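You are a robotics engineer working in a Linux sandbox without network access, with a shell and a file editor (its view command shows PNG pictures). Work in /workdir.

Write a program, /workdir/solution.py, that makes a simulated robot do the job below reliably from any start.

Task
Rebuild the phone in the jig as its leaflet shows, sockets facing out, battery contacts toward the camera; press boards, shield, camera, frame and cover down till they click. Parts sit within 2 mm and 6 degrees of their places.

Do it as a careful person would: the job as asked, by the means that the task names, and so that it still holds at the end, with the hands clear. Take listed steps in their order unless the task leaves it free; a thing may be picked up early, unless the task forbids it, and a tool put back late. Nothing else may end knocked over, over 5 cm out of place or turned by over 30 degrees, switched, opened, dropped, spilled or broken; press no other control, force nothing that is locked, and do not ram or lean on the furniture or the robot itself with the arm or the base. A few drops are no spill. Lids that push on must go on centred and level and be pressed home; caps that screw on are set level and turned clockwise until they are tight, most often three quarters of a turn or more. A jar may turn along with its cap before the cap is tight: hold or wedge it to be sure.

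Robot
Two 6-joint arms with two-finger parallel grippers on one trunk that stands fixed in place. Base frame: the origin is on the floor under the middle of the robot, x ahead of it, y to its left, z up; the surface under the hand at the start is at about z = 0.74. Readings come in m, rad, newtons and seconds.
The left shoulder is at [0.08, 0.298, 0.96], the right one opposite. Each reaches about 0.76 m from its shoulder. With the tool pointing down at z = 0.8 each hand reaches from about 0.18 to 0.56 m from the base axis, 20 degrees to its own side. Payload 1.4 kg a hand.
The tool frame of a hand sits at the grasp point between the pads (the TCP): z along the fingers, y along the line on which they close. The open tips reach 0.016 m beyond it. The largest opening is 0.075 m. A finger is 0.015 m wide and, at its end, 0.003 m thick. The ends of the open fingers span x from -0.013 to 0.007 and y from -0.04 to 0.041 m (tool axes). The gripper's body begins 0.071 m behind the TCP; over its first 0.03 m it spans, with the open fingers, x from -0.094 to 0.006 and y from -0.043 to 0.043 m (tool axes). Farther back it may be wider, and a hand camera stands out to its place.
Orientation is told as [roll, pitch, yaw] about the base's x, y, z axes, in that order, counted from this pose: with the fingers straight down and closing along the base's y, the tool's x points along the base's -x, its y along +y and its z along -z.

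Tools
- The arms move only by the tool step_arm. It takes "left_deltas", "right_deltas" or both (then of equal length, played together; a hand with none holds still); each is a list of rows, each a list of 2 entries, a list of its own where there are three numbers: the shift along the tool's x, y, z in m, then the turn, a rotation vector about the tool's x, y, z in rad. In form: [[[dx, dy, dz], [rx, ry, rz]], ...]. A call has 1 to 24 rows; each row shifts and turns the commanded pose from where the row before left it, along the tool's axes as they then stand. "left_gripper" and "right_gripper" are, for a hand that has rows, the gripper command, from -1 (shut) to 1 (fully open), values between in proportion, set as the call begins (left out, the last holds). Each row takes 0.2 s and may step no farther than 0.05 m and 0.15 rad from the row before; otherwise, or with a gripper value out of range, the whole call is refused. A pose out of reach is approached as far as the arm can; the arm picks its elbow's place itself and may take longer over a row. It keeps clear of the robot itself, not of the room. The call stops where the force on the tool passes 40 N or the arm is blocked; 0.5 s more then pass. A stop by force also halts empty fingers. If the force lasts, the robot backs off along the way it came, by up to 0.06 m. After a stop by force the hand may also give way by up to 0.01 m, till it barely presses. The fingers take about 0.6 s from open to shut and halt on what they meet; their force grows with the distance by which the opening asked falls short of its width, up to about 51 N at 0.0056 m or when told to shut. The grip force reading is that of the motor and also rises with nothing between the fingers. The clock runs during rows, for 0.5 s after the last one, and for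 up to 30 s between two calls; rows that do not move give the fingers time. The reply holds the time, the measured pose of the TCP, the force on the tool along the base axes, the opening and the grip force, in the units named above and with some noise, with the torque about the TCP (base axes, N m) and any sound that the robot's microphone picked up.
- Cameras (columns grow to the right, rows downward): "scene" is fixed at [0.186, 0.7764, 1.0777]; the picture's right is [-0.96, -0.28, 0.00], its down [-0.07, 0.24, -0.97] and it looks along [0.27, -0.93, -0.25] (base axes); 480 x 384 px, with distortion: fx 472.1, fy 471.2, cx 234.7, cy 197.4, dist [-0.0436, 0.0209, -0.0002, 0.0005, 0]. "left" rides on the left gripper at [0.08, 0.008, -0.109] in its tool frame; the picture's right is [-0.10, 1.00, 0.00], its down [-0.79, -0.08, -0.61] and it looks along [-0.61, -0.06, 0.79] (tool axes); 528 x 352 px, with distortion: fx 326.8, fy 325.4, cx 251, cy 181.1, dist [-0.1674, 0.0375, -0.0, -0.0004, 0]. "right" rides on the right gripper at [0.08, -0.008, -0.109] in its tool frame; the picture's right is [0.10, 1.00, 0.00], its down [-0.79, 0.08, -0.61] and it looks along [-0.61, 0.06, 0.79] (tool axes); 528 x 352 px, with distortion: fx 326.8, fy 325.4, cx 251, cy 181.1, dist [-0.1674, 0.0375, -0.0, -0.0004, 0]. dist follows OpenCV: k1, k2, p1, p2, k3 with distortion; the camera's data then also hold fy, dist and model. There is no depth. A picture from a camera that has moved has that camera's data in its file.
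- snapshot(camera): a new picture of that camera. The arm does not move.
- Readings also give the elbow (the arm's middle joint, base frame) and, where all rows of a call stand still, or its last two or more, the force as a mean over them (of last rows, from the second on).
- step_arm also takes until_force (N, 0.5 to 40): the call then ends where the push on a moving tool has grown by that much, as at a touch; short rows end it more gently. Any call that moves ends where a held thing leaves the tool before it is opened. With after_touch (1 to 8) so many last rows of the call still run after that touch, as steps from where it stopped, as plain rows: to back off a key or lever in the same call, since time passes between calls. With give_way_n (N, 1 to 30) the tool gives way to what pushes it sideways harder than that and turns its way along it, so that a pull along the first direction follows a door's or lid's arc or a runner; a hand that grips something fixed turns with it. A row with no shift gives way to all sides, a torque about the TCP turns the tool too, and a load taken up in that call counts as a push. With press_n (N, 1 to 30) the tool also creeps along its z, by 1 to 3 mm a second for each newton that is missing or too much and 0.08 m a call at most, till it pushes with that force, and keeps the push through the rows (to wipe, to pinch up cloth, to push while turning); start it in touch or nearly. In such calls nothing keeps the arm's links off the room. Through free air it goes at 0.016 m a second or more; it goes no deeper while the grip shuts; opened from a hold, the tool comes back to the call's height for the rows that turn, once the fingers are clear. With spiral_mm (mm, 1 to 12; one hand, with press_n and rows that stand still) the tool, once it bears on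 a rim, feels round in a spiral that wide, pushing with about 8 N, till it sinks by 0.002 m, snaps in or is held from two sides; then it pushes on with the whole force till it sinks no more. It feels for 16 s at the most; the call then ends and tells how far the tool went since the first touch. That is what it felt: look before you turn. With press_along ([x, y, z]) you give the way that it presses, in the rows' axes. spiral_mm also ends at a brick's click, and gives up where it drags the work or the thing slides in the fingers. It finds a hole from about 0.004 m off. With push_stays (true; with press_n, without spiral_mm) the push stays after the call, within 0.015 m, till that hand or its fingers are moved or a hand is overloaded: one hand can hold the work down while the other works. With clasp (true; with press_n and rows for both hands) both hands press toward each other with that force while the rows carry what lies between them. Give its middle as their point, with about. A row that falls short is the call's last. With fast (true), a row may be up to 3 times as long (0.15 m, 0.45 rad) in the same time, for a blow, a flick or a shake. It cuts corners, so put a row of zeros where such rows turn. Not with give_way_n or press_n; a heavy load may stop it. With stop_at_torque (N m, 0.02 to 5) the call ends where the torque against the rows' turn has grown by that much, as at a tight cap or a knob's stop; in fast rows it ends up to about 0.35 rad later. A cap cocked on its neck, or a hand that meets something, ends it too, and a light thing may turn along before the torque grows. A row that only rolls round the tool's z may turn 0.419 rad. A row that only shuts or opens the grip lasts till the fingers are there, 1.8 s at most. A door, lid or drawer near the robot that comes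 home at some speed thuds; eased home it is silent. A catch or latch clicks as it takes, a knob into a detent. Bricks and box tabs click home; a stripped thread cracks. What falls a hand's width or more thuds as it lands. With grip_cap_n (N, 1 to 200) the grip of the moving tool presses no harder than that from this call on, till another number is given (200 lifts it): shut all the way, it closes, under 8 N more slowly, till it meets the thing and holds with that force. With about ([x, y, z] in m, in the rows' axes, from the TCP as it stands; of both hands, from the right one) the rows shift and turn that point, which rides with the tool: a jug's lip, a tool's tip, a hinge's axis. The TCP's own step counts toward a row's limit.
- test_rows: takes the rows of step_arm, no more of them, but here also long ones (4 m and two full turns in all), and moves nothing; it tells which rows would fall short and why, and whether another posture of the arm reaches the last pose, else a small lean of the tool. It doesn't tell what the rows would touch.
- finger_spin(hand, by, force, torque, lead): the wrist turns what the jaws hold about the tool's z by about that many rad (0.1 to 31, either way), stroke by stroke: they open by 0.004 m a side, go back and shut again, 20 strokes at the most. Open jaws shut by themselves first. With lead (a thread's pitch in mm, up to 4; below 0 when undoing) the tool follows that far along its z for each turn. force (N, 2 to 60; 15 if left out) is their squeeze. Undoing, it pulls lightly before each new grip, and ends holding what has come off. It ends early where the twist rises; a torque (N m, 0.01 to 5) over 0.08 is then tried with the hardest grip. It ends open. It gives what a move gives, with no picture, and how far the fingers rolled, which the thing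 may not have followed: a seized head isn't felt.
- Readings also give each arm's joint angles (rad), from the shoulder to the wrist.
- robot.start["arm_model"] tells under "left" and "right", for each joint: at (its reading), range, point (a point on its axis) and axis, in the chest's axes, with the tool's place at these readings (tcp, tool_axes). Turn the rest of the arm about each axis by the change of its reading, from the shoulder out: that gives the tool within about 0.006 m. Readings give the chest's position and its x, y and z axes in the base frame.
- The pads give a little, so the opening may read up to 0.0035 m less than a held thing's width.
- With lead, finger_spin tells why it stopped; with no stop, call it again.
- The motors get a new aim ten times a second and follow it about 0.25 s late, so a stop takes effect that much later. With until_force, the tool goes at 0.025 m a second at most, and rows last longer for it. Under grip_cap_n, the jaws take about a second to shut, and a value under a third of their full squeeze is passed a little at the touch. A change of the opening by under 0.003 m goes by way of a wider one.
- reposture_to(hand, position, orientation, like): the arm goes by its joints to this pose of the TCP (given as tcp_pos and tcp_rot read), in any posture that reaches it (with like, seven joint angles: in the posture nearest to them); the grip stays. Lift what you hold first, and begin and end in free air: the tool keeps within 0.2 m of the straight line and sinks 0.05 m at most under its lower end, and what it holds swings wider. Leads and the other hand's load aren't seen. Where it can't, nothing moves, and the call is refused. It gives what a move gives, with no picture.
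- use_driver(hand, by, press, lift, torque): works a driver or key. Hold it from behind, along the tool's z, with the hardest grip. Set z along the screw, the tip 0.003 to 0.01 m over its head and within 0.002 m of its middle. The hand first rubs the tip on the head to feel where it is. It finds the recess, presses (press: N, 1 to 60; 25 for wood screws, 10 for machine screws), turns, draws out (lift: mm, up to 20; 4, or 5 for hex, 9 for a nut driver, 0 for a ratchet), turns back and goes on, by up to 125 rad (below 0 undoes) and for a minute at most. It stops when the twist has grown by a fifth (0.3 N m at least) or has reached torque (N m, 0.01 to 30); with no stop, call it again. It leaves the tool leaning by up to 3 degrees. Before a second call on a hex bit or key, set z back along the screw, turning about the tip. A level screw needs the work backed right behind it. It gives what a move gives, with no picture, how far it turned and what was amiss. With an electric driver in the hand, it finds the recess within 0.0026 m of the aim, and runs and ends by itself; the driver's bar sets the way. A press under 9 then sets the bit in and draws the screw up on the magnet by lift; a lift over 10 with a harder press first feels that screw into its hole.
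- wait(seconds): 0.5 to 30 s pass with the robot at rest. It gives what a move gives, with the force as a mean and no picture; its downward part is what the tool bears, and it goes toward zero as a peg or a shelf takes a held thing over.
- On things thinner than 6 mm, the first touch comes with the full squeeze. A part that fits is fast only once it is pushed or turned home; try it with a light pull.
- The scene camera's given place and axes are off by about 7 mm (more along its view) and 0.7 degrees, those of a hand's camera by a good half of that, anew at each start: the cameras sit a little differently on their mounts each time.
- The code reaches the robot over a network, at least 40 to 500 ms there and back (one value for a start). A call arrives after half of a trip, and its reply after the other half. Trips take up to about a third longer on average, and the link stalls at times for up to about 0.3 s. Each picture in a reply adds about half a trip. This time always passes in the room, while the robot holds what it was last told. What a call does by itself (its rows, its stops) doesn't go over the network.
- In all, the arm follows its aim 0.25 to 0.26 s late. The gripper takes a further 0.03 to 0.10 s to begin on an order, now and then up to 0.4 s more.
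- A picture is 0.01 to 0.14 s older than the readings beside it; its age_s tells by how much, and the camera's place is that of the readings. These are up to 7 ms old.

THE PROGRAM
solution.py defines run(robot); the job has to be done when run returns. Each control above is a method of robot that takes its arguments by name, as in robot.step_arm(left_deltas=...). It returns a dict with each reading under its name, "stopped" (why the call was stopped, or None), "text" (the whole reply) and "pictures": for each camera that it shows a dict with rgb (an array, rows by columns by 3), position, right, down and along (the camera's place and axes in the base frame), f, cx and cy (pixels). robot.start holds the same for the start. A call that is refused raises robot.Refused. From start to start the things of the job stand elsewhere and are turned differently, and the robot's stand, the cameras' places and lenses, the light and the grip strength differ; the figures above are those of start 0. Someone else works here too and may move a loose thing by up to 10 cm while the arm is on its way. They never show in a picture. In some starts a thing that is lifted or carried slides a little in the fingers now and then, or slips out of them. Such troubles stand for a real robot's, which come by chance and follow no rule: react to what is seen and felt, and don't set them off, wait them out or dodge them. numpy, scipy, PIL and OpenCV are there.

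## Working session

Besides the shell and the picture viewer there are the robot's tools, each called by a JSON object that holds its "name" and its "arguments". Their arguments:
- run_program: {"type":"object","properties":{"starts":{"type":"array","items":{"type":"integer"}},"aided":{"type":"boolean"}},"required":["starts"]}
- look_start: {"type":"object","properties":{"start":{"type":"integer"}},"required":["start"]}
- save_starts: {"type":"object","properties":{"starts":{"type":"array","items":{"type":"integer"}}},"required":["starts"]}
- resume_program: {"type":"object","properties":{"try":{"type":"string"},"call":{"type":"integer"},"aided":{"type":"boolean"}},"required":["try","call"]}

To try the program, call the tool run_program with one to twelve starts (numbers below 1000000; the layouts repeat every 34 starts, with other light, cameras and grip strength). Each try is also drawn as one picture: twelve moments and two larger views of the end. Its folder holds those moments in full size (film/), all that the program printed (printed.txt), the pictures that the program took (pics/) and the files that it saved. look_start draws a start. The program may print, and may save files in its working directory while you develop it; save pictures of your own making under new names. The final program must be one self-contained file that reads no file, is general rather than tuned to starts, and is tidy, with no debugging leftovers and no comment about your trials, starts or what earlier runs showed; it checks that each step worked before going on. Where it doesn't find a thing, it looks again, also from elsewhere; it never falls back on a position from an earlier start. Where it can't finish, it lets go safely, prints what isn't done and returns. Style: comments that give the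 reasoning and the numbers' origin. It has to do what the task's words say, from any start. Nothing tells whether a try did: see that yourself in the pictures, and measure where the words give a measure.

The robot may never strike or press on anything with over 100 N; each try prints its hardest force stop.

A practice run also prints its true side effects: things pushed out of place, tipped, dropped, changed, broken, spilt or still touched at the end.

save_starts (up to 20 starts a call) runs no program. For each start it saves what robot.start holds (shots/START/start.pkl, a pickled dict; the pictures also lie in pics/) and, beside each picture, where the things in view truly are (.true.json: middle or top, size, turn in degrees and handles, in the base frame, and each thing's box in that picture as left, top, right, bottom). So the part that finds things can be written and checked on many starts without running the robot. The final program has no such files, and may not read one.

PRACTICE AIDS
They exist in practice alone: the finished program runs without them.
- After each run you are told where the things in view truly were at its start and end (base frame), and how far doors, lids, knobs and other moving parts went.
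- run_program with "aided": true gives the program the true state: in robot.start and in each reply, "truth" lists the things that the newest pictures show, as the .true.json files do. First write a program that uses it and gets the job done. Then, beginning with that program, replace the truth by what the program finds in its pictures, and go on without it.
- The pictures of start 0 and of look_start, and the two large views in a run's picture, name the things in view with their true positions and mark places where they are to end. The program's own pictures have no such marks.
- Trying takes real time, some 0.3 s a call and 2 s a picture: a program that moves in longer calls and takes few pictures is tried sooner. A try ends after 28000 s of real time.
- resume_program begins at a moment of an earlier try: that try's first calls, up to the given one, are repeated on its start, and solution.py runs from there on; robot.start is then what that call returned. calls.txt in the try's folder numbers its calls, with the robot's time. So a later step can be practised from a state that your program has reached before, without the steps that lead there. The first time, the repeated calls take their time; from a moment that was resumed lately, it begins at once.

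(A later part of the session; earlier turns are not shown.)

```bash
cd /workdir; sed -n 300,330p src/f_job.py; cat src/e_bench.py
```

```text
        window = self.window(part) * [0.6, 0.6, 0.3, 0.7, 1, 1]
        lead = pose([*part.hold, 0]) if shutting else part.lead
        for _ in range(steps):
            miss, borne = DEGREES * twist_between(self.offset(part) @ lead, goal @ lead), arm.force[2]
            miss[3] *= not shutting
            # A reading below 0 tells that the joints' friction has to be turned round first, at about 0.3 N a mm.
            miss[2] = np.clip(miss[2], 1.5 * min(borne, 0) - 1.3, 0)
            if borne > firm:
                miss[2:5] = [borne > firm + 2, 0, 0]
            if self.clicked(part) or (np.abs(miss) < window).all():
                break
            arm.step(miss, self.seat(part) @ lead, window)
            if self.offset(part)[2, 3] < low and arm.force[2] < firm:
                break
        if not self.clicked(part):
            self.look_in(arm)

    def rub_in(self, arm, part):
        """Rubs the level part over the rim till it has sunk into its pocket, or as far as the fingers let it.

        The camera looks along y and judges that worst. So a part that stays on the rim is swept to and fro that way,
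        and one that stays low is taken to be in.
        """
        aims, swept = [1.3, -1.3, 2.6, -2.6, 0, 0], 0
        aim = stays = lows = 0
        for turns in range(16):
            x, y, z = self.offset(part)[:3, 3]
            aside = max(abs(x), abs(y) - swept)
            sunk = max(0.45, min(0.7, 0.4 + 0.04 * turns) * part.rim, 1.07 * part.rim - self.tips_on(part)[2] + 0.3)
            lows = lows + 1 if z < sunk and abs(x) < 1.2 and aside < 2.5 else 0
            if self.clicked(part) or lows > 2 or z < sunk and aside < 0.6 + 0.3 * (part.rim - z) + 0.03 * turns:
# ---------------------------------------------------------------------------------------------
# The bench: what stands where.

REACH = (250, 775, -525, 525)       # the stretch of the table in which the arms can work


class Part(Thing):
    """A part of the phone, and how it is handled.

    home:   where it lies on its board
    seat:   where it belongs, on the chassis
    hold:   x and y of the middle of what the fingers take it by
    widths: its width there along x and along y; None where the fingers have no room
    tips:   the least and the most height of the fingertips over its underside
    rim:    the height, over its seat, of the wall that it goes into or over
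    press:  where it is pressed till it clicks; None if it only lies in its pocket
    """

    def __init__(self, name, solids, home, seat, widths, tips, rim, hold=(0, 0), press=None):
        super().__init__(name, solids)
        self.home, self.seat, self.widths, self.tips = home, pose(seat), widths, tips
        self.rim, self.hold, self.press = rim, hold, press
        self.half = np.abs(self.corners[:, :2]).max(0)
        # A lid is hooked over the phone's far end and then shut, so it is steered by its far edge; the others by their middle.
        self.lid = bool(self.half[1] > 50)
        self.lead = pose([0, self.half[1] * self.lid, 0])
        self.round = name == "buzzer"
        self.alike = {"buzzer": 1, "camera": 90, "shield": 180, "speaker": 180}.get(name, 360)     # degrees after which it looks the same
        self.site, self.clicked = None, False
        self.sprung = False     # whether it is thought to have popped; that lifts it by only about 1 mm
        self.misses = 0         # how many times running the jaws have shut on nothing where it was seen
        self.mistaken = []      # places where something else was taken for it
        self.former = None      # its pose in the hand before it was last seen to slide

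    def entry(self, height, beyond=0.0):
        """Its pose on the way in, from its seat. A lid may lie beyond that, and has its near end up by 0.1 rad."""
        return pose([0, beyond * self.lid, height]) @ self.lead @ pose(axes=turn([-0.1 * self.lid, 0, 0])) @ inverse(self.lead)


class Site:
    """The jig or a board, standing level on the mat, with the things that go with it."""

    def __init__(self, base, foot, layout):
        self.base, self.foot, self.layout = base, foot, layout
        self.parts = list(layout)
        self.fix = None

    @property
    def things(self):
        return [self.base] + self.parts

    def receive(self, part):
        part.site, part.carried = self, False
        self.parts.append(part)

    def give_up(self, part):
        part.site = None
        self.parts.remove(part)


def make_parts():
    """In the leaflet's order. Where that is free, the buzzer comes first, as its fingers would brush the camera."""
    return [
        Part("logic board", logic_shape(), pose((-46, 39.5, 14.15)), (0.05, 8.8, 4.95), (15.8, 13.9), (0.4, 1.8), 0.3, (13, 14.85), (9.5, 14.85, 3.1)),
        Part("shield", shield_shape(), pose((34, 56, 12)), (-11, 23.6, 5.45), (20.3, 16.3), (-0.7, 0.7), 1.9, press=(0, 0, 2.65)),
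        Part("buzzer", buzzer_shape(), pose((40, -14, 13.9)), (17.15, 46.7, 3.6), (10.7, 10.7), (0.3, 1.9), 1.3),
        Part("camera", camera_shape(), pose((-8, -14, 13.95)), (0.05, 46.1, 3.2), (11.8, 11.8), (1.7, 3.3), 1.7, press=(0, 0, 7.1)),
        Part("earphone socket", earphone_shape(), pose((-56, -14, 14)), (-17.55, 46.45, 3.1), (8.8, 13.8), (1.3, 3), 1.8),
        Part("port board", port_shape(), pose((-42, -60, 14.05)), (-10.45, -47.95, 3.5), (8.6, 12), (1, 2.5), 1.5, (0.5, 0), (0.5, 0, 3.95)),
        Part("speaker", speaker_shape(), pose((22, -60, 13.9)), (14.05, -48, 3.2), (16.8, 12.1), (1.3, 3), 1.9),
        Part("frame", frame_shape(), pose((-46, 27, 11.25)), (0.1, -0.1, 2.2), (59.1, None), (-1.2, 2), 2.6, (0, -28), (0, 14, 7.7)),
        Part("battery", battery_shape(), pose((0, -76, 13.85), yaw=90), (-4.4, -15.7, 3.5), (39.4, 45.6), (2.3, 3.9), 6.4),
        Part("cover", cover_shape(), pose((46, 25, 11.8)), (0.1, -0.1, 6.25), (58.8, None), (0.6, 2.6), 3.6, (0, -28), (0, 0, 4.85)),
    ]


class Bench:
    AT_REST = spread((0.7, 0.7, 0.05), (0.1, 0.1, 1.5))     # a part on its post, or the chassis in the jig
    WANDER = spread((0.15, 0.15, 0.01), (0.02, 0.02, 0.2))  # added for each picture, as their errors are alike
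    NUDGED = spread((4, 4, 0.5), (1, 1, 8))
    SLID = spread((0.2, 1, 2.5), (8, 0.5, 0.5))     # x is the line on which the fingers close
    WANDER_IN_HAND = spread(0.08, 0.05)

    def __init__(self, robot):
        self.sounds = []
        self.arms = [Arm(robot, side, self.sounds) for side in ("left", "right")]
        self.built = {}         # the parts in the phone, with their poses on the chassis
        self.parts = make_parts()
        self.chassis = Thing("chassis", chassis_shape())
        self.jig = Site(Thing("jig", jig_shape()), TABLE + 24, {self.chassis: np.eye(4)})
        self.boards = [Site(Thing("white board", white_board_shape()), TABLE, {part: part.home for part in self.parts[:7]}),
                       Site(Thing("grey board", grey_board_shape()), TABLE, {part: part.home for part in self.parts[7:]})]
        self.sites = [self.jig] + self.boards
        for site in self.sites:
            for thing in site.parts:
                thing.site = site

    def build_in(self, part):
        """A part that has clicked sits within 0.3 mm of its seat, which is closer than it can be measured."""
        self.jig.give_up(part)
        offset = to_twist(inverse(self.chassis.pose @ part.seat) @ part.pose)
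        self.built[part] = part.seat @ from_twist(offset * (0 if part.clicked else 0.7))
        self.rebuild()

    def single_out(self, part):
        part.pose = self.chassis.pose @ self.built.pop(part)
        self.jig.receive(part)
        self.rebuild()

    def rebuild(self):
        """What is in the phone moves with the chassis, so it is seen as one thing with it."""
        self.chassis.reshape(chassis_shape() + [solid.placed(at) for part, at in self.built.items() for solid in part.solids])

    def park(self, arm):
        side = 1 if arm.side == "left" else -1
        tool = pose([230, 340 * side, 1000], tool_axes(0, 0))
        if np.linalg.norm(arm.tool[:3, 3] - tool[:3, 3]) > 60:
            arm.travel(tool)

    def take_turn(self, arm):
        for other in self.arms:
            if other is not arm:
                self.park(other)

    def overlook(self, arm, point, distance=270, heading=0, least_tilt=0):
        """Takes the camera to where it has that point in the part of its picture that the fingers leave free."""
        self.take_turn(arm)
        ray = np.array([0, -0.25, 1]) / np.hypot(0.25, 1)
        for tilt in range(least_tilt, 46, 5):
            tool = pose(axes=tool_axes(heading, tilt))
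            camera = tool @ arm.mount
            sight = camera[:3, :3] @ ray
            tool[:3, 3] = point - camera[:3, 3] - sight * max(distance, (point[2] - camera[2, 3] - CRUISE) / sight[2])
            if arm.linkage.reaches(tool):
                arm.travel(tool, None if arm.held else 75)
                return True
        return False

    def seek(self, arm, site, picture):
        """Looks for a site all over a picture; gives the view that fits, or None."""
        camera = picture.pose
        hiding = [thing for thing in (arm.fingers, arm.held) if thing]
        known = site.fix is not None
        offsets = {thing: inverse(site.base.pose) @ thing.pose if known else site.layout[thing] for thing in site.parts}
        offsets[site.base] = np.eye(4)
        solids = [solid.placed(offsets[thing]) for thing in site.things for solid in thing.solids]

        def matches(limits, yaws, count):
            plan = Plan(picture, camera, [(thing, thing.pose) for thing in hiding], limits, TABLE + 12, 3.5)
            return plan.matches(solids, site.foot, yaws, 175, count=count)

        places = matches(REACH, range(0, 360, 10), 4)
        if known:
            places += matches(span(150, 150, *site.base.pose[:2, 3]), yaw_of(site.base.pose) + np.array([-8, 0, 8]), 1)
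        best = None
        for at in places:
            copies = [copy.copy(thing) for thing in site.things]
            for thing, twin in zip(site.things, copies):
                twin.pose, twin.spread = at @ offsets[thing], self.AT_REST * (thing is not site.base)
            # The match has fixed the direction to the site. Its distance and slant are as poor as the readings.
            ray, camera_spread = at[:3, 3] - camera[:3, 3], spread(4, (2.5, 2.5, 4))
            camera_spread[:3, :3] += 0.04 ** 2 * np.outer(ray, ray)
            view = best_view(picture, camera, at[:3, 3], camera_spread, copies, hiding, restarts=1)
            if best is None or view.merit > best.merit:
                best = view
        # Wrong matches come to a merit of about 0, an emptied board to 50. A first fix is to rest on more than that.
        if best is None or best.merit < (35 if known else 100) or best.support(*best.traced) < (0.5 if known else 0.55):
            return None
        return best

    def sight(self, arm, site, picture):
        """Finds a site anew, and fixes its pose if it had none or has been moved."""
        view = self.seek(arm, site, picture)
        if view is None:
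            return False
        seen_from = inverse(view.poses[0]) @ view.camera
        if site.fix is not None:
            camera, camera_spread = arm.camera(site, 1)
            miss = twist_between(camera @ inverse(arm.mount), site.base.pose @ seen_from @ inverse(arm.mount))
            if miss @ np.linalg.solve(camera_spread + spread(2, 0.5), miss) > 30:
                site.fix = None
        if site.fix is None:
            site.fix, site.base.pose = object(), view.poses[0]
            believed = arm.camera(site, 1)[0] @ inverse(seen_from)
            site.base.pose = pose([*believed[:2, 3], site.foot], yaw=yaw_of(believed))
        for thing, twin, at in zip(site.parts, view.traced[1:], view.poses[1:]):
            thing.pose, thing.spread = site.base.pose @ inverse(view.poses[0]) @ at, self.AT_REST
        true_tool = site.base.pose @ seen_from @ inverse(arm.mount)
        arm.error.learn(arm.joints, site, twist_between(arm.tool, true_tool), spread(1.5, 0.4))
        return True

    def survey(self):
        """Sweeps the mat within reach, each arm its own half, till the jig and both boards are found."""
        left, right = self.arms
        for arm, x, y in [(left, 520, 150), (right, 540, -150), (left, 580, 0), (right, 520, -300), (left, 500, 300),
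                          (right, 620, 30), (left, 420, 100), (right, 420, -100), (left, 650, 200), (right, 650, -200)]:
            if all(site.fix for site in self.sites):
                return
            if self.overlook(arm, np.array([x, y, TABLE]), 360):
                picture = arm.picture()
                for site in self.sites:
                    if site.fix is None:
                        self.sight(arm, site, picture)
        missing = [site.base.name for site in self.sites if site.fix is None]
        if missing:
            raise Trouble("not found: " + ", ".join(missing))

    def acquaint(self, arm, site):
        """An arm that has not seen a site yet is off by too much for the edges alone."""
        if not any(sample["fix"] is site.fix for sample in arm.error.samples):
            self.resight(arm, site)

    def resight(self, arm, site):
        for distance, heading in ((290, 0), (380, 0), (320, 30), (320, -30)):
            if self.overlook(arm, site.base.pose[:3, 3], distance, heading) and self.sight(arm, site, arm.picture()):
                return
        raise Trouble(f"the {site.base.name} is not to be seen")

    @staticmethod
    def slide(arm, at_tips):
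        """Carries a spread from the fingertips, with x across them and z upright, to the held part."""
        hand = inverse(arm.held.pose) @ arm.fingers.pose
        carry = adjoint(pose(apply(hand, TIP), yaw=np.degrees(np.arctan2(hand[1, 1], hand[0, 1]))))
        return carry @ at_tips @ carry.T

    def look(self, arm, site):
        """Takes a picture and brings the camera's pose and those of the things in it up to date."""
        picture = arm.picture()
        carried = [thing for thing in (arm.fingers, arm.held) if thing]
        for thing in site.parts:
            thing.spread = thing.spread + self.WANDER
        for thing in carried:
            thing.spread = thing.spread + self.WANDER_IN_HAND
        camera, camera_spread = arm.camera(site, 1)
        unsure = np.trace(camera_spread[:3, :3]) > 3 ** 2
        view = best_view(picture, camera, arm.tool[:3, 3], 2 * camera_spread, site.things + carried, good=0.55, restarts=5 * unsure)
        held = arm.held
        # An edge behind a held part can feign a slide, so its former pose is heard again in each picture.
        if held and held.former is not None and view.anew(held, held.former, held.spread).merit > view.merit_of(held):
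            held.pose, held.former = held.former, None
            view = View(picture, camera, arm.tool[:3, 3], 2 * camera_spread, view.traced, guess=view.unknowns)
        for index, part in enumerate(view.traced):
            if isinstance(part, Part) and view.sought[index] > 10 and (part.carried or view.support(part) < 0.3):
                wider = part.spread + (self.slide(arm, self.SLID) if part.carried else self.NUDGED)
                second = view.anew(part, part.pose, wider, 2)
                # If the part has not moved, the wider spread alone gains up to about 2 and 0.04 for each point.
                if second.merit > view.merit_of(part) + 2.5 + 0.05 * second.sought[0] and second.support(*second.traced) > 0.4:
                    guess = view.unknowns.copy()
                    part.former, part.spread, guess[1 + index] = part.pose, wider, second.unknowns[1]
                    view = View(picture, camera, arm.tool[:3, 3], 2 * camera_spread, view.traced, guess=guess)
        # A right fit finds 0.35 to 0.8 of the edges, a wrong one up to 0.35. Less will do if it is close to what was expected.
        view.trusted = view.support(*site.things) > (0.3 if np.sum(view.unknowns[0] ** 2) < 6 else 0.42)
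        if view.trusted:
            arm.error.learn(arm.joints, site, twist_between(arm.tool, view.camera @ inverse(arm.mount)), 0.5 * view.spread_of(),
                            arm.pushing)
            carried += site.parts
        for thing in carried:
            if view.support(thing) > 0.3:
                thing.pose, thing.spread = view.pose_of(thing), view.spread_of(thing)
        return view

    def weigh(self, part, views, guess, guess_spread):
        """Fits a part in the phone to several views, from a guess of its pose on the chassis. Gives merit, pose and spread."""
        merit = 0
        for view in views:
            chassis = view.pose_of(self.chassis)
            fit = view.anew(part, chassis @ guess, guess_spread)
            merit, guess, guess_spread = merit + fit.merit, inverse(chassis) @ fit.poses[0], fit.spread_of(*fit.traced) + self.WANDER
        return merit, guess, guess_spread

    def nearest_site(self, point):
        return min(self.sites, key=lambda site: np.linalg.norm(site.base.pose[:2, 3] - point[:2]))

    def spot(self, arm, part, view, target):
        """Seeks a part round a point, lying on whatever is there. Gives its pose, or None."""
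        picture, camera, last = view.picture, view.camera, part.pose
        others = [thing for site in self.sites for thing in site.things if thing is not part]
        placed = [(thing, inverse(camera) @ thing.pose) for thing in others]
        hiding = [(arm.fingers, arm.fingers.pose)] + [(thing, at) for thing, at in placed if isinstance(thing, Part)]
        plan = Plan(picture, camera, hiding, span(105, 105, *target[:2]), TABLE + 6 + part.height, max(0.7, part.half.max() / 16))
        # Metal may look darker than it is, which comes to the same as a brighter ground.
        grounds = MAT_COLOUR, (165, 165, 162), (250, 250, 245), (70, 72, 75)
        guesses = [board.base.pose @ part.home for board in self.boards if part in board.layout]
        for at in (at for ground in grounds for at in plan.matches(part.solids, TABLE + 6, range(0, 360, 15), 70, ground, 5)):
            # It rests on the highest thing that lies behind it in the picture, or else on the mat.
            points = apply(inverse(camera) @ at, part.corners[::3] * [0.6, 0.6, 0] + [*(0.4 * np.array(part.hold)), 0])
            behind = apply(camera, points * (cast(points[:, :2] / points[:, 2:], placed)[0] / points[:, 2])[:, None])
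            foot = max(TABLE, np.percentile(behind[:, 2], 85))
            ray = raised(at, part.height)[:3, 3] - camera[:3, 3]
            top = camera[:3, 3] + ray * (foot + part.height - camera[2, 3]) / ray[2]
            guesses += [pose([*top[:2], foot], yaw=yaw) for yaw in (yaw_of(at), yaw_of(last))]

        fits = []
        for at in guesses:
            # Of the turns that look alike, the one nearest to its last is the likeliest.
            twin = copy.copy(part)
            twin.pose = pose(at[:3, 3], yaw=yaw_of(at) + part.alike * np.round((yaw_of(last) - yaw_of(at)) / part.alike))
            twin.spread = spread((2, 2, 1.5), (4, 4, 8))
            fit = View(picture, camera, at[:3, 3], spread(0, 0), [twin], others + [arm.fingers])
            apart = np.linalg.norm([at[:2, 3] - place[:2, 3] for place in [last] + part.mistaken], axis=1)
            doubt = apart[0] / 30 + 8 * np.sum(apart[1:] < 6)
            if fit.support(twin) > 0.3 and fit.merit > doubt - 4:
                doubt += 60 * (0.05 - np.clip(fit.gain(twin), -0.2, 0.2))
                twin.pose, twin.spread = fit.poses[0], fit.spread_of(twin)
                fits.append((fit.merit - doubt, doubt, twin))

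        # Edges that the known things explain as well speak for nothing, so what counts is the whole picture's gain.
        def merit(things):
            return View(picture, camera, target, spread(0, 0), others + things, [arm.fingers]).merit

        bare = merit([])
        gains = [(merit([twin]) - bare - doubt, twin.pose) for _, doubt, twin in sorted(fits, key=lambda fit: -fit[0])[:8]]
        gain, at = max(gains, key=lambda pair: pair[0], default=(0, None))
        return at if gain > 8 else None      # parts come to 15 or more, odd things on the mat to 7

    def search(self, part):
        """Looks for a part round the place where it was last, from ever farther around. Gives whether it is found."""
        around = [(0, 0, 0), (0, 0, 30), (0, 0, -30), (-80, 0, 0), (0, 100, 0), (0, -100, 0), (80, 0, 0),
                  (-90, 130, 0), (-90, -130, 0), (70, 170, 0), (70, -170, 0), (-180, 0, 0), (0, 0, 15)]
        for x, y, heading in around:
            target = np.r_[part.pose[:2, 3] + [x, y], TABLE + 6]
            site = self.nearest_site(target)
            for arm in sorted(self.arms, key=lambda arm: np.linalg.norm(arm.linkage.points[0] - target)):
                self.acquaint(arm, site)
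                if self.overlook(arm, target, 170 + part.half.max(), heading, 0 if x or y else 20):
                    at = self.spot(arm, part, self.look(arm, site), target)
                    if at is not None:
                        part.pose, part.spread = at, spread((1.5, 1.5, 1), (2, 2, 8))
                        self.nearest_site(part.pose[:3, 3]).receive(part)
                        return True
                    break
        return False
```

```bash
cd /workdir; cat src/d_arm.py
```

```text
# ---------------------------------------------------------------------------------------------
# Moving. "Tool" is the TCP as it is read, "hand" is where the fingers truly are.

TABLE = 740.0
CRUISE = 825.0          # height of the TCP between places: 45 mm under the tips is left above the finished phone
UP = np.array([0, 0, 1.0])
DOWN = np.diag([-1.0, 1.0, -1.0])
# Between the tips' corners on the camera's side, the lowest ones when tilted. They touch 1.4 mm beyond their visible end.
TIP = np.array([6.5, 0.0, 17.4])


class Trouble(Exception):
    """A step did not work; it may work from a new look."""


def tool_axes(heading, tilt):
    """Fingers that close level and lean from straight down toward that heading (degrees)."""
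    return turn([0, 0, np.radians(heading)]) @ turn([0, -np.radians(tilt), 0]) @ DOWN


def line(start, end, step=40.0):
    """Poses from start to end, within the 50 mm and 0.15 rad that a row may take."""
    twist = twist_between(start, end)
    count = int(max(1, np.ceil(np.linalg.norm(twist[:3]) / step), np.ceil(np.linalg.norm(twist[3:]) / 0.13)))
    return [moved(start, twist * (i + 1) / count) for i in range(count)]


class Linkage:
    """An arm's joints, as robot.start tells them."""

    def __init__(self, start, side):
        model = start["arm_model"][side]
        chest = pose(1000 * np.array(start["chest position"]), np.array(start["chest axes"]).T)
        self.used = [i for i, (low, high) in enumerate(model["range"]) if high > low]
        self.rest, self.range = np.array(model["at"])[self.used], np.array(model["range"])[self.used]
        self.range[2, 0] = 0.3      # the arm is straight at about 0.25 rad; below that the elbow would bend the other way
        self.points = apply(chest, 1000 * np.array(model["point"])[self.used])
        axes = np.array(model["axis"])[self.used] @ chest[:3, :3].T
        self.axes = axes / np.linalg.norm(axes, axis=1, keepdims=True)
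        self.tool = chest @ pose(1000 * np.array(model["tcp"]), Rotation.from_matrix(np.array(model["tool_axes"]).T).as_matrix())

    def forward(self, joints):
        """The tool's pose, and its twist for each joint's turn."""
        chain, points, axes = np.eye(4), [], []
        for point, axis, angle in zip(self.points, self.axes, joints - self.rest):
            points.append(apply(chain, point))
            axes.append(chain[:3, :3] @ axis)
            rotation = turn(axis * angle)
            chain = chain @ pose(point - rotation @ point, rotation)
        tool = chain @ self.tool
        return tool, np.vstack([np.cross(axes, tool[:3, 3] - np.array(points)).T, np.transpose(axes)])

    def solve(self, tool, joints=None):
        """The joints that come nearest to that pose, and by how much they miss it (mm, with 200 mm to a rad)."""
        joints, weights = self.rest if joints is None else joints, np.repeat([1, 200], 3)
        for _ in range(40):
            reached, jacobian = self.forward(joints)
            miss, jacobian = weights * twist_between(reached, tool), weights[:, None] * jacobian
            if np.linalg.norm(miss) < 0.05:
                break
            # Damped by the miss itself, so that a pose out of reach does no harm.
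            step = np.linalg.solve(jacobian.T @ jacobian + (10 + miss @ miss) * np.eye(6), jacobian.T @ miss)
            joints = np.clip(joints + step, *self.range.T)
        return joints, np.linalg.norm(miss)

    def reaches(self, tool):
        """With room for the command to lead the tool. With its elbow bent by under 0.6 rad the arm does not keep still."""
        joints, miss = self.solve(tool)
        return miss < 0.3 and joints[2] > 0.6 and (np.abs(joints[:, None] - self.range) > 0.06).all()


class ReadingError:
    """The twist about the TCP that takes the camera from where it is read to where it is.

    It is a Gaussian process over the pictures so far. Its parts: offsets of the joints (the stated
    2 to 6 degrees), the camera's mount, a sag that changes smoothly with posture, a drift from
    picture to picture, the links' bending while the hand pushes (0.4 mm a newton), and the error in
    the first fix of the site that is looked at.
    """

    JOINTS, MOUNT, SITE = 0.028, spread(4, 0.4), spread((12, 12, 0.3), (0.05, 0.05, 2))
    SAG, NEAR_SAG, DRIFT, BENDING = spread(2.5, 0.4), spread(0.5, 0.1), spread(0.4, 0.06), spread(0.8, 0.2)

    def __init__(self, linkage, mount):
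        self.linkage, self.mount = linkage, mount
        self.samples, self.errors, self.noises = [], [], []
        self.inverse_kernel, self.kernel = np.zeros((0, 0)), np.zeros((0, 0))

    def sample(self, joints, site, age, pushing):
        tool, jacobian = self.linkage.forward(joints)
        pivot = pose(-tool[:3, 3])
        return dict(joints=joints, time=len(self.samples) - 1 + age, fix=site.fix, pushing=pushing,
                    arm=np.hstack([self.JOINTS * jacobian, adjoint(pivot @ tool @ self.mount) @ np.sqrt(self.MOUNT)]),
                    site=adjoint(pivot @ site.base.pose) @ np.sqrt(self.SITE))

    def covariance(self, a, b):
        apart = np.sum((a["joints"] - b["joints"]) ** 2)
        return (a["arm"] @ b["arm"].T + (a["fix"] is b["fix"]) * a["site"] @ b["site"].T
                + self.SAG * np.exp(-apart / (2 * 0.7 ** 2)) + self.NEAR_SAG * np.exp(-apart / (2 * 0.15 ** 2))
                + self.DRIFT * 0.5 ** abs(a["time"] - b["time"])
                + self.BENDING * a["pushing"] * b["pushing"] * 0.8 ** abs(a["time"] - b["time"]))

    def with_samples(self, sample):
        return np.hstack([np.zeros((6, 0))] + [self.covariance(sample, other) for other in self.samples])

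    def learn(self, joints, site, error, noise, pushing=False):
        sample = self.sample(joints, site, 1, pushing)
        cross = self.with_samples(sample)
        self.kernel = np.block([[self.kernel, cross.T], [cross, self.covariance(sample, sample) + noise]])
        self.inverse_kernel = np.linalg.inv(self.kernel)
        self.samples.append(sample)
        self.errors.extend(error)

    def predict(self, joints, site, age=0, pushing=False):
        """The error and its spread; age counts the pictures since the last one."""
        sample = self.sample(joints, site, age, pushing)
        cross = self.with_samples(sample)
        gain = cross @ self.inverse_kernel
        return gain @ np.array(self.errors), self.covariance(sample, sample) - gain @ cross.T


class Arm:
    STIFFNESS = 1000 * np.array([80, 80, 80, 12, 10, 10])       # N mm a rad, from the force read at known leads
    PLAY = 0.0055       # rad by which the first joint's motor turns before the arm follows; no weight takes that up

    def __init__(self, robot, side, sounds):
        self.robot, self.side, self.sounds = robot, side, sounds
        self.linkage = Linkage(robot.start, side)
        self.slack, self.swing = 0.0, self.linkage.rest[0]
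        self.read(robot.start)
        self.command, self.held, self.eased = self.tool, None, False
        self.pushing, self.load = False, np.zeros(3)        # whether the tips may be in touch, and the push asked of them
        picture = Picture(robot.start["pictures"][side])
        self.mount = inverse(self.tool) @ picture.pose
        self.error = ReadingError(self.linkage, self.mount)

        # The fingers' place before the camera is found from their own edges, as that of a carried thing.
        self.fingers = Thing("fingers", fingers_shape(self.gap))
        self.fingers.pose, self.fingers.carried = inverse(self.mount) @ pose([0, 0, -2]), True
        self.fingers.spread = spread((4, 3, 5), 0.4)
        view = best_view(picture, picture.pose, self.tool[:3, 3], spread(0, 0), [self.fingers], good=0.7)
        self.fingers.pose, self.fingers.spread = view.pose_of(self.fingers), view.spread_of(self.fingers)

    def read(self, reply):
        side = self.side
        axes = Rotation.from_euler("xyz", reply[side + "_tcp_rot"]).as_matrix() @ DOWN
        tool = pose(1000 * np.array(reply[side + "_tcp_pos"]), axes)
        # The joints' own readings are rounded to 0.5 mm at the tips; the tool's is finer.
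        self.joints = self.linkage.solve(tool, np.array(reply[side + "_joint angles"])[self.linkage.used])[0]
        self.slack = np.clip(self.slack + self.swing - self.joints[0], -self.PLAY / 2, self.PLAY / 2)
        self.swing = self.joints[0]
        self.tool = moved(tool, self.slack * self.linkage.forward(self.joints)[1][:, 0])
        self.gap, self.force = 1000 * reply[side + "_finger_gap"], np.array(reply[side + "_force"])
        self.listen(reply)

    def listen(self, reply):
        for heard in re.findall("heard: (.*)", reply.get("text", "")):
            self.sounds.extend(re.findall("[a-z]+", heard))

    def picture(self):
        # Shut on nothing, the pads give way by about 1 mm each while the gap reads 0.
        self.fingers.reshape(fingers_shape(self.gap if self.gap > 0.2 else -2))
        reply = self.robot.snapshot(camera=self.side)
        self.listen(reply)
        return Picture(reply["pictures"][self.side])

    def camera(self, site, age=0):
        """Where the camera truly is, and the spread of that about the TCP."""
        error, error_spread = self.error.predict(self.joints, site, age, self.pushing)
        return moved(self.tool, error) @ self.mount, error_spread

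    def hand(self, site):
        return self.camera(site)[0] @ self.fingers.pose

    def tool_for(self, hand, site):
        """The reading at which the hand will truly have that pose."""
        true_tool = tool = hand @ inverse(self.mount @ self.fingers.pose)
        joints = None
        for _ in range(3):
            joints = self.linkage.solve(tool, joints)[0]
            tool = moved(true_tool, -self.error.predict(joints, site)[0])
        return tool

    def command_turned(self, change):
        joints = self.linkage.solve(self.command, self.joints)[0]
        return self.linkage.forward(joints + change)[0] @ inverse(self.linkage.forward(joints)[0]) @ self.command

    def move(self, poses, gap=None, **options):
        """Commands those poses in turn. After a stop the command is the reading."""
        if gap is not None:
            options[self.side + "_gripper"] = float(np.clip(gap / 37.5 - 1, -1, 1))
        if gap is not None and self.eased:
            options["grip_cap_n"], self.eased = 200, False
        for first in range(0, len(poses), 24):
            rows, before = [], self.command
            for target in poses[first:first + 24]:
                twist, self.command = to_twist(inverse(self.command) @ target), target
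                rows.append([(twist[:3] / 1000).tolist(), twist[3:].tolist()])
            try:
                reply = self.robot.step_arm(**{self.side + "_deltas": rows}, **options)
            except self.robot.Refused as refusal:
                self.command = before
                raise Trouble(refusal) from None
            self.read(reply)
            if reply["stopped"]:
                self.command, self.pushing, self.load = self.tool, False, np.zeros(3)
                raise Trouble(reply["stopped"])

    def grip(self, gap):
        self.move([self.command] * 2, gap)

    def loosen(self):
        """Opens just enough: by under 3 mm the jaws would go by way of a wider opening, for which there is no room."""
        self.grip(self.gap + (3.5 if self.gap < 30 else 7))

    def ease(self, force):
        """Squeezes with no more than that (N) till the fingers are moved."""
        self.move([self.command], grip_cap_n=force)
        self.eased = True

    def travel(self, tool, gap=None):
        """Straight up to the cruising height, then by the joints to a place at or above it."""
        start = raised(self.command, max(0, CRUISE - self.command[2, 3]))
        tool = raised(tool, max(0, CRUISE - tool[2, 3]))
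        first, last = self.linkage.solve(start, self.joints)[0], self.linkage.solve(tool)[0]
        poses = line(self.command, start, 15)
        count = int(np.ceil(np.abs(last - first).max() / 0.085))
        for share in np.linspace(0, 1, count + 1)[1:]:
            between = self.linkage.forward(first + share * (last - first))[0]
            poses += line(poses[-1], raised(between, max(0, CRUISE - between[2, 3])), 45)
        self.move(poses, gap)

    def shift(self, tool, step=8):
        """Moves the command by what the reading lacks of that pose, so that the sag stays allowed for."""
        self.move(line(self.command, moved(self.command, twist_between(self.tool, tool)), step))

    def step(self, miss, frame, window):
        """Adds most of a missing twist (mm and degrees, in that frame) to the command.

        The joints stick and then jump by 1 to 3 mm at the tips, so they are turned as little as will
        do. The window tells how much each entry of the twist matters.
        """
        slopes = adjoint(inverse(frame) @ pose(self.tool[:3, 3])) @ self.linkage.forward(self.joints)[1]
        slopes *= (DEGREES / window)[:, None]
        change = np.linalg.solve(slopes.T @ slopes + np.diag(0.03 * (slopes ** 2).sum(0)), slopes.T @ (miss / window))
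        self.move(line(self.command, self.command_turned(0.8 * change), 5))

    def creep(self, tool, frame, window):
        """Steps toward a reading till it is missed by less than the window, or till something is heard."""
        heard = len(self.sounds)
        for _ in range(10):
            miss = DEGREES * to_twist(inverse(frame) @ tool @ inverse(self.tool) @ frame)
            if (np.abs(miss) < window).all() or len(self.sounds) > heard:
                return
            self.step(miss, frame, np.array(window))

    def bear(self, force):
        """Has the fingertips push with that much more force (N) than before the first call.

        Merely lowering the command would bend the soft wrist and let the tips slide off. So each
        joint's command leads by its share of the torque, divided by its stiffness.
        """
        tool, jacobian = self.linkage.forward(self.joints)
        change, self.load, self.pushing = force - self.load, np.array(force, float), True
        torque = jacobian.T @ np.r_[change, np.cross(tool[:3, :3] @ TIP, change)]
        target = self.command_turned(torque / self.STIFFNESS)
        self.move(line(self.command, target, 6) + [target])

    def relax(self):
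        """Takes back the push that was asked. The force that is read is no guide for that, being mostly friction."""
        if self.load.any():
            self.bear(np.zeros(3))
        self.pushing = False

    def lift(self):
        """Rises from among the parts.

        The shoulder sticks for some 0.03 rad, in which the other joints would swing the tips by 15 mm.
        So it alone turns, till the tips are above the parts.
        """
        self.relax()
        clear = self.tool[2, 3] + 7
        for change in (0.03, 0.015, 0.015, 0.015):
            if self.tool[2, 3] < clear:
                self.move([self.command_turned([0, -change, 0, 0, 0, 0])])
        self.move(line(self.command, raised(self.command, 20), 10))
```

```bash
cd /workdir; cat sh.sh; ./sh.sh 069_start157 | head -120 | cut -c1-220
```

```text
#!/bin/sh
grep -v '^$\|^ look\|^  creep\|^  steer\|^  lift\|^  relax\|^  weigh\|^\.\|^ sight\|^ gain\|stops so far: [0-9]*.\]$' /workdir/runs/$1*/printed.txt -h | cut -c1-170
===== logic board
pick[6] logic board left 0 50
picked[24] tip [-0.1 -1.3  1.2] rot [-1.5  0.4  0.4] 14.9
hover[36]  edge [ 0.4 -0.   2.2  0.1 -0.  -0.1] F [ 1.1 -0.7 -0.1] tips [13.  13.3  1.2] 14.9
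rubbed[52]  edge [ 0.4  0.5  0.4  2.4  0.  -0.1] F [-0.9 -0.6  2.1] tips [12.9 13.2  0.9] 14.9
INSPECT[66] logic board [-0.  -0.1  0.1 -0.8 -0.5 -0.5] sd [0.2 0.2 0.1 0.2 0.2 0.3] False 0
   TRUTH[66] logic board xy [-0.   0.2] yaw 0.0 tilt 0 [0.768, 0.772] chassis [0.623, 0.048, 0.767] -90.0
NUDGE[66]
TOUCH[66] logic board
INSPECT[97] logic board [-0.  -0.1  0.1 -0.7 -0.6 -0.5] sd [0.2 0.2 0.1 0.2 0.2 0.3] False 0
   TRUTH[97] logic board xy [-0.   0.2] yaw 0.0 tilt 0 [0.768, 0.772] chassis [0.623, 0.048, 0.767] -90.0
pick[97] logic board left 0 45
picked[114] tip [-0.2 -1.9  2.3] rot [ 1.7 -1.3  0.1] 14.9
hover[123]  edge [-0.5 -1.2  4.1  1.  -0.7  0.2] F [-3.7  2.5  0.6] tips [12.8 13.2  2.2] 14.9
rubbed[129]  edge [ 0.  -0.2  0.1 -1.7  0.1 -0.4] F [-7.1  2.7  1.6] tips [12.9 13.3  2. ] 14.9
INSPECT[142] logic board [-0.  -0.1  0.1 -0.6 -0.5 -0.5] sd [0.2 0.2 0.1 0.2 0.2 0.3] False 0
   TRUTH[142] logic board xy [-0.   0.2] yaw 0.0 tilt 0 [0.768, 0.772] chassis [0.623, 0.048, 0.767] -90.0
NUDGE[142]
TOUCH[142] logic board
INSPECT[173] logic board [-0.  -0.   0.1 -0.6 -0.5 -0.4] sd [0.2 0.2 0.1 0.2 0.2 0.3] False 0
   TRUTH[173] logic board xy [-0.   0.2] yaw 0.0 tilt 0 [0.768, 0.772] chassis [0.623, 0.048, 0.767] -90.0
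pick[173] logic board left 0 45
picked[196] tip [-0.1 -0.3  1.5] rot [ 2.1 -0.9  0.3] 14.9
hover[198]  edge [-3.  -5.  26.7  8.3 -0.1  0.3] F [ 6.3 -3.1 -0.7] tips [13.2 15.2  1.9] 14.9
SETDOWN[198]
pick[215] logic board left 0 45
the jig is not to be seen
RECOVER[226] 75.0
   TRUTH[226] logic board xy [-0.   1.2] yaw 0.0 tilt 1 [0.769, 0.774] chassis [0.598, 0.049, 0.768] -90.0
pick[226] logic board left 0 45
the jig has been moved
RECOVER[238] 74.5
   TRUTH[238] logic board xy [-0.   1.2] yaw 0.0 tilt 1 [0.769, 0.774] chassis [0.598, 0.049, 0.768] -90.0
pick[238] logic board left 0 40
picked[259] tip [-0.1  0.1  1. ] rot [ 0.  -0.8 -2. ] 15.0
hover[266]  edge [ 0.2  2.8  9.3 -2.  -0.4  0.3] F [-6.6  4.4  1. ] tips [12.5 14.1 -0.7] 15.0
SETDOWN[266]
pick[289] logic board left 0 40
the jig is not to be seen
RECOVER[303] 75.0
   TRUTH[303] logic board xy [-0.   0.2] yaw 0.0 tilt 1 [0.769, 0.775] chassis [0.582, 0.05, 0.769] -88.0
pick[303] logic board left 0 40
the jig has been moved
RECOVER[312] 75.0
   TRUTH[312] logic board xy [-0.   0.2] yaw 0.0 tilt 1 [0.769, 0.775] chassis [0.582, 0.05, 0.769] -88.0
pick[312] logic board left 0 40
picked[334] tip [-0.   0.9  1.3] rot [ 0.2 -0.8 -1. ] 15.0
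hover[374]  edge [ 0.3  0.8  1.9  1.1 -0.1  0.3] F [-8.   5.8  1.2] tips [13.  11.4  0.5] 15.0
rubbed[403]  edge [-0.1 -0.5  0.2  0.2  0.2 -0. ] F [-4.2  1.   2. ] tips [13.   9.2  0.8] 15.0
INSPECT[420] logic board [-0.  0.  0.  0.  0.  0.] sd [4.1 4.1 0.9 4.1 4.1 8.6] False 0
   TRUTH[420] logic board xy [-1.1  0.2] yaw 0.0 tilt 1 [0.769, 0.774] chassis [0.614, 0.052, 0.768] -83.0
the logic board is not in its place
RECOVER[420] 75.0
   TRUTH[420] logic board xy [-1.1  0.2] yaw 0.0 tilt 1 [0.769, 0.774] chassis [0.614, 0.052, 0.768] -83.0
SEARCH[420]
FOUND[422] [557.9  45.2 767.5  -1.9   2.9  91.5]
   TRUTH[422] logic board xy [-1.1  0.2] yaw 0.0 tilt 1 [0.769, 0.774] chassis [0.614, 0.052, 0.768] -83.0
pick[422] logic board left 90 30
the logic board is not where it was
RECOVER[425] 18.1
   TRUTH[425] logic board xy [-1.1  0.2] yaw 0.0 tilt 1 [0.769, 0.774] chassis [0.614, 0.052, 0.768] -83.0
Traceback (most recent call last):
  File "/workdir/devh.py", line 162, in main
    if m: J.install(m[0])
          ~~~~~~~~~^^^^^^
  File "/workdir/devh.py", line 106, in g
    r=f(self,*a,**k)
  File "/workdir/prog.py", line 1864, in install
    raise Trouble(f"the {part.name} does not get into its place")
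prog.Trouble: the logic board does not get into its place
POPPED 0 missing ['logic board', 'shield', 'buzzer', 'camera', 'earphone socket', 'port board', 'speaker', 'frame', 'battery', 'cover']
END calls 425 real 1138
```

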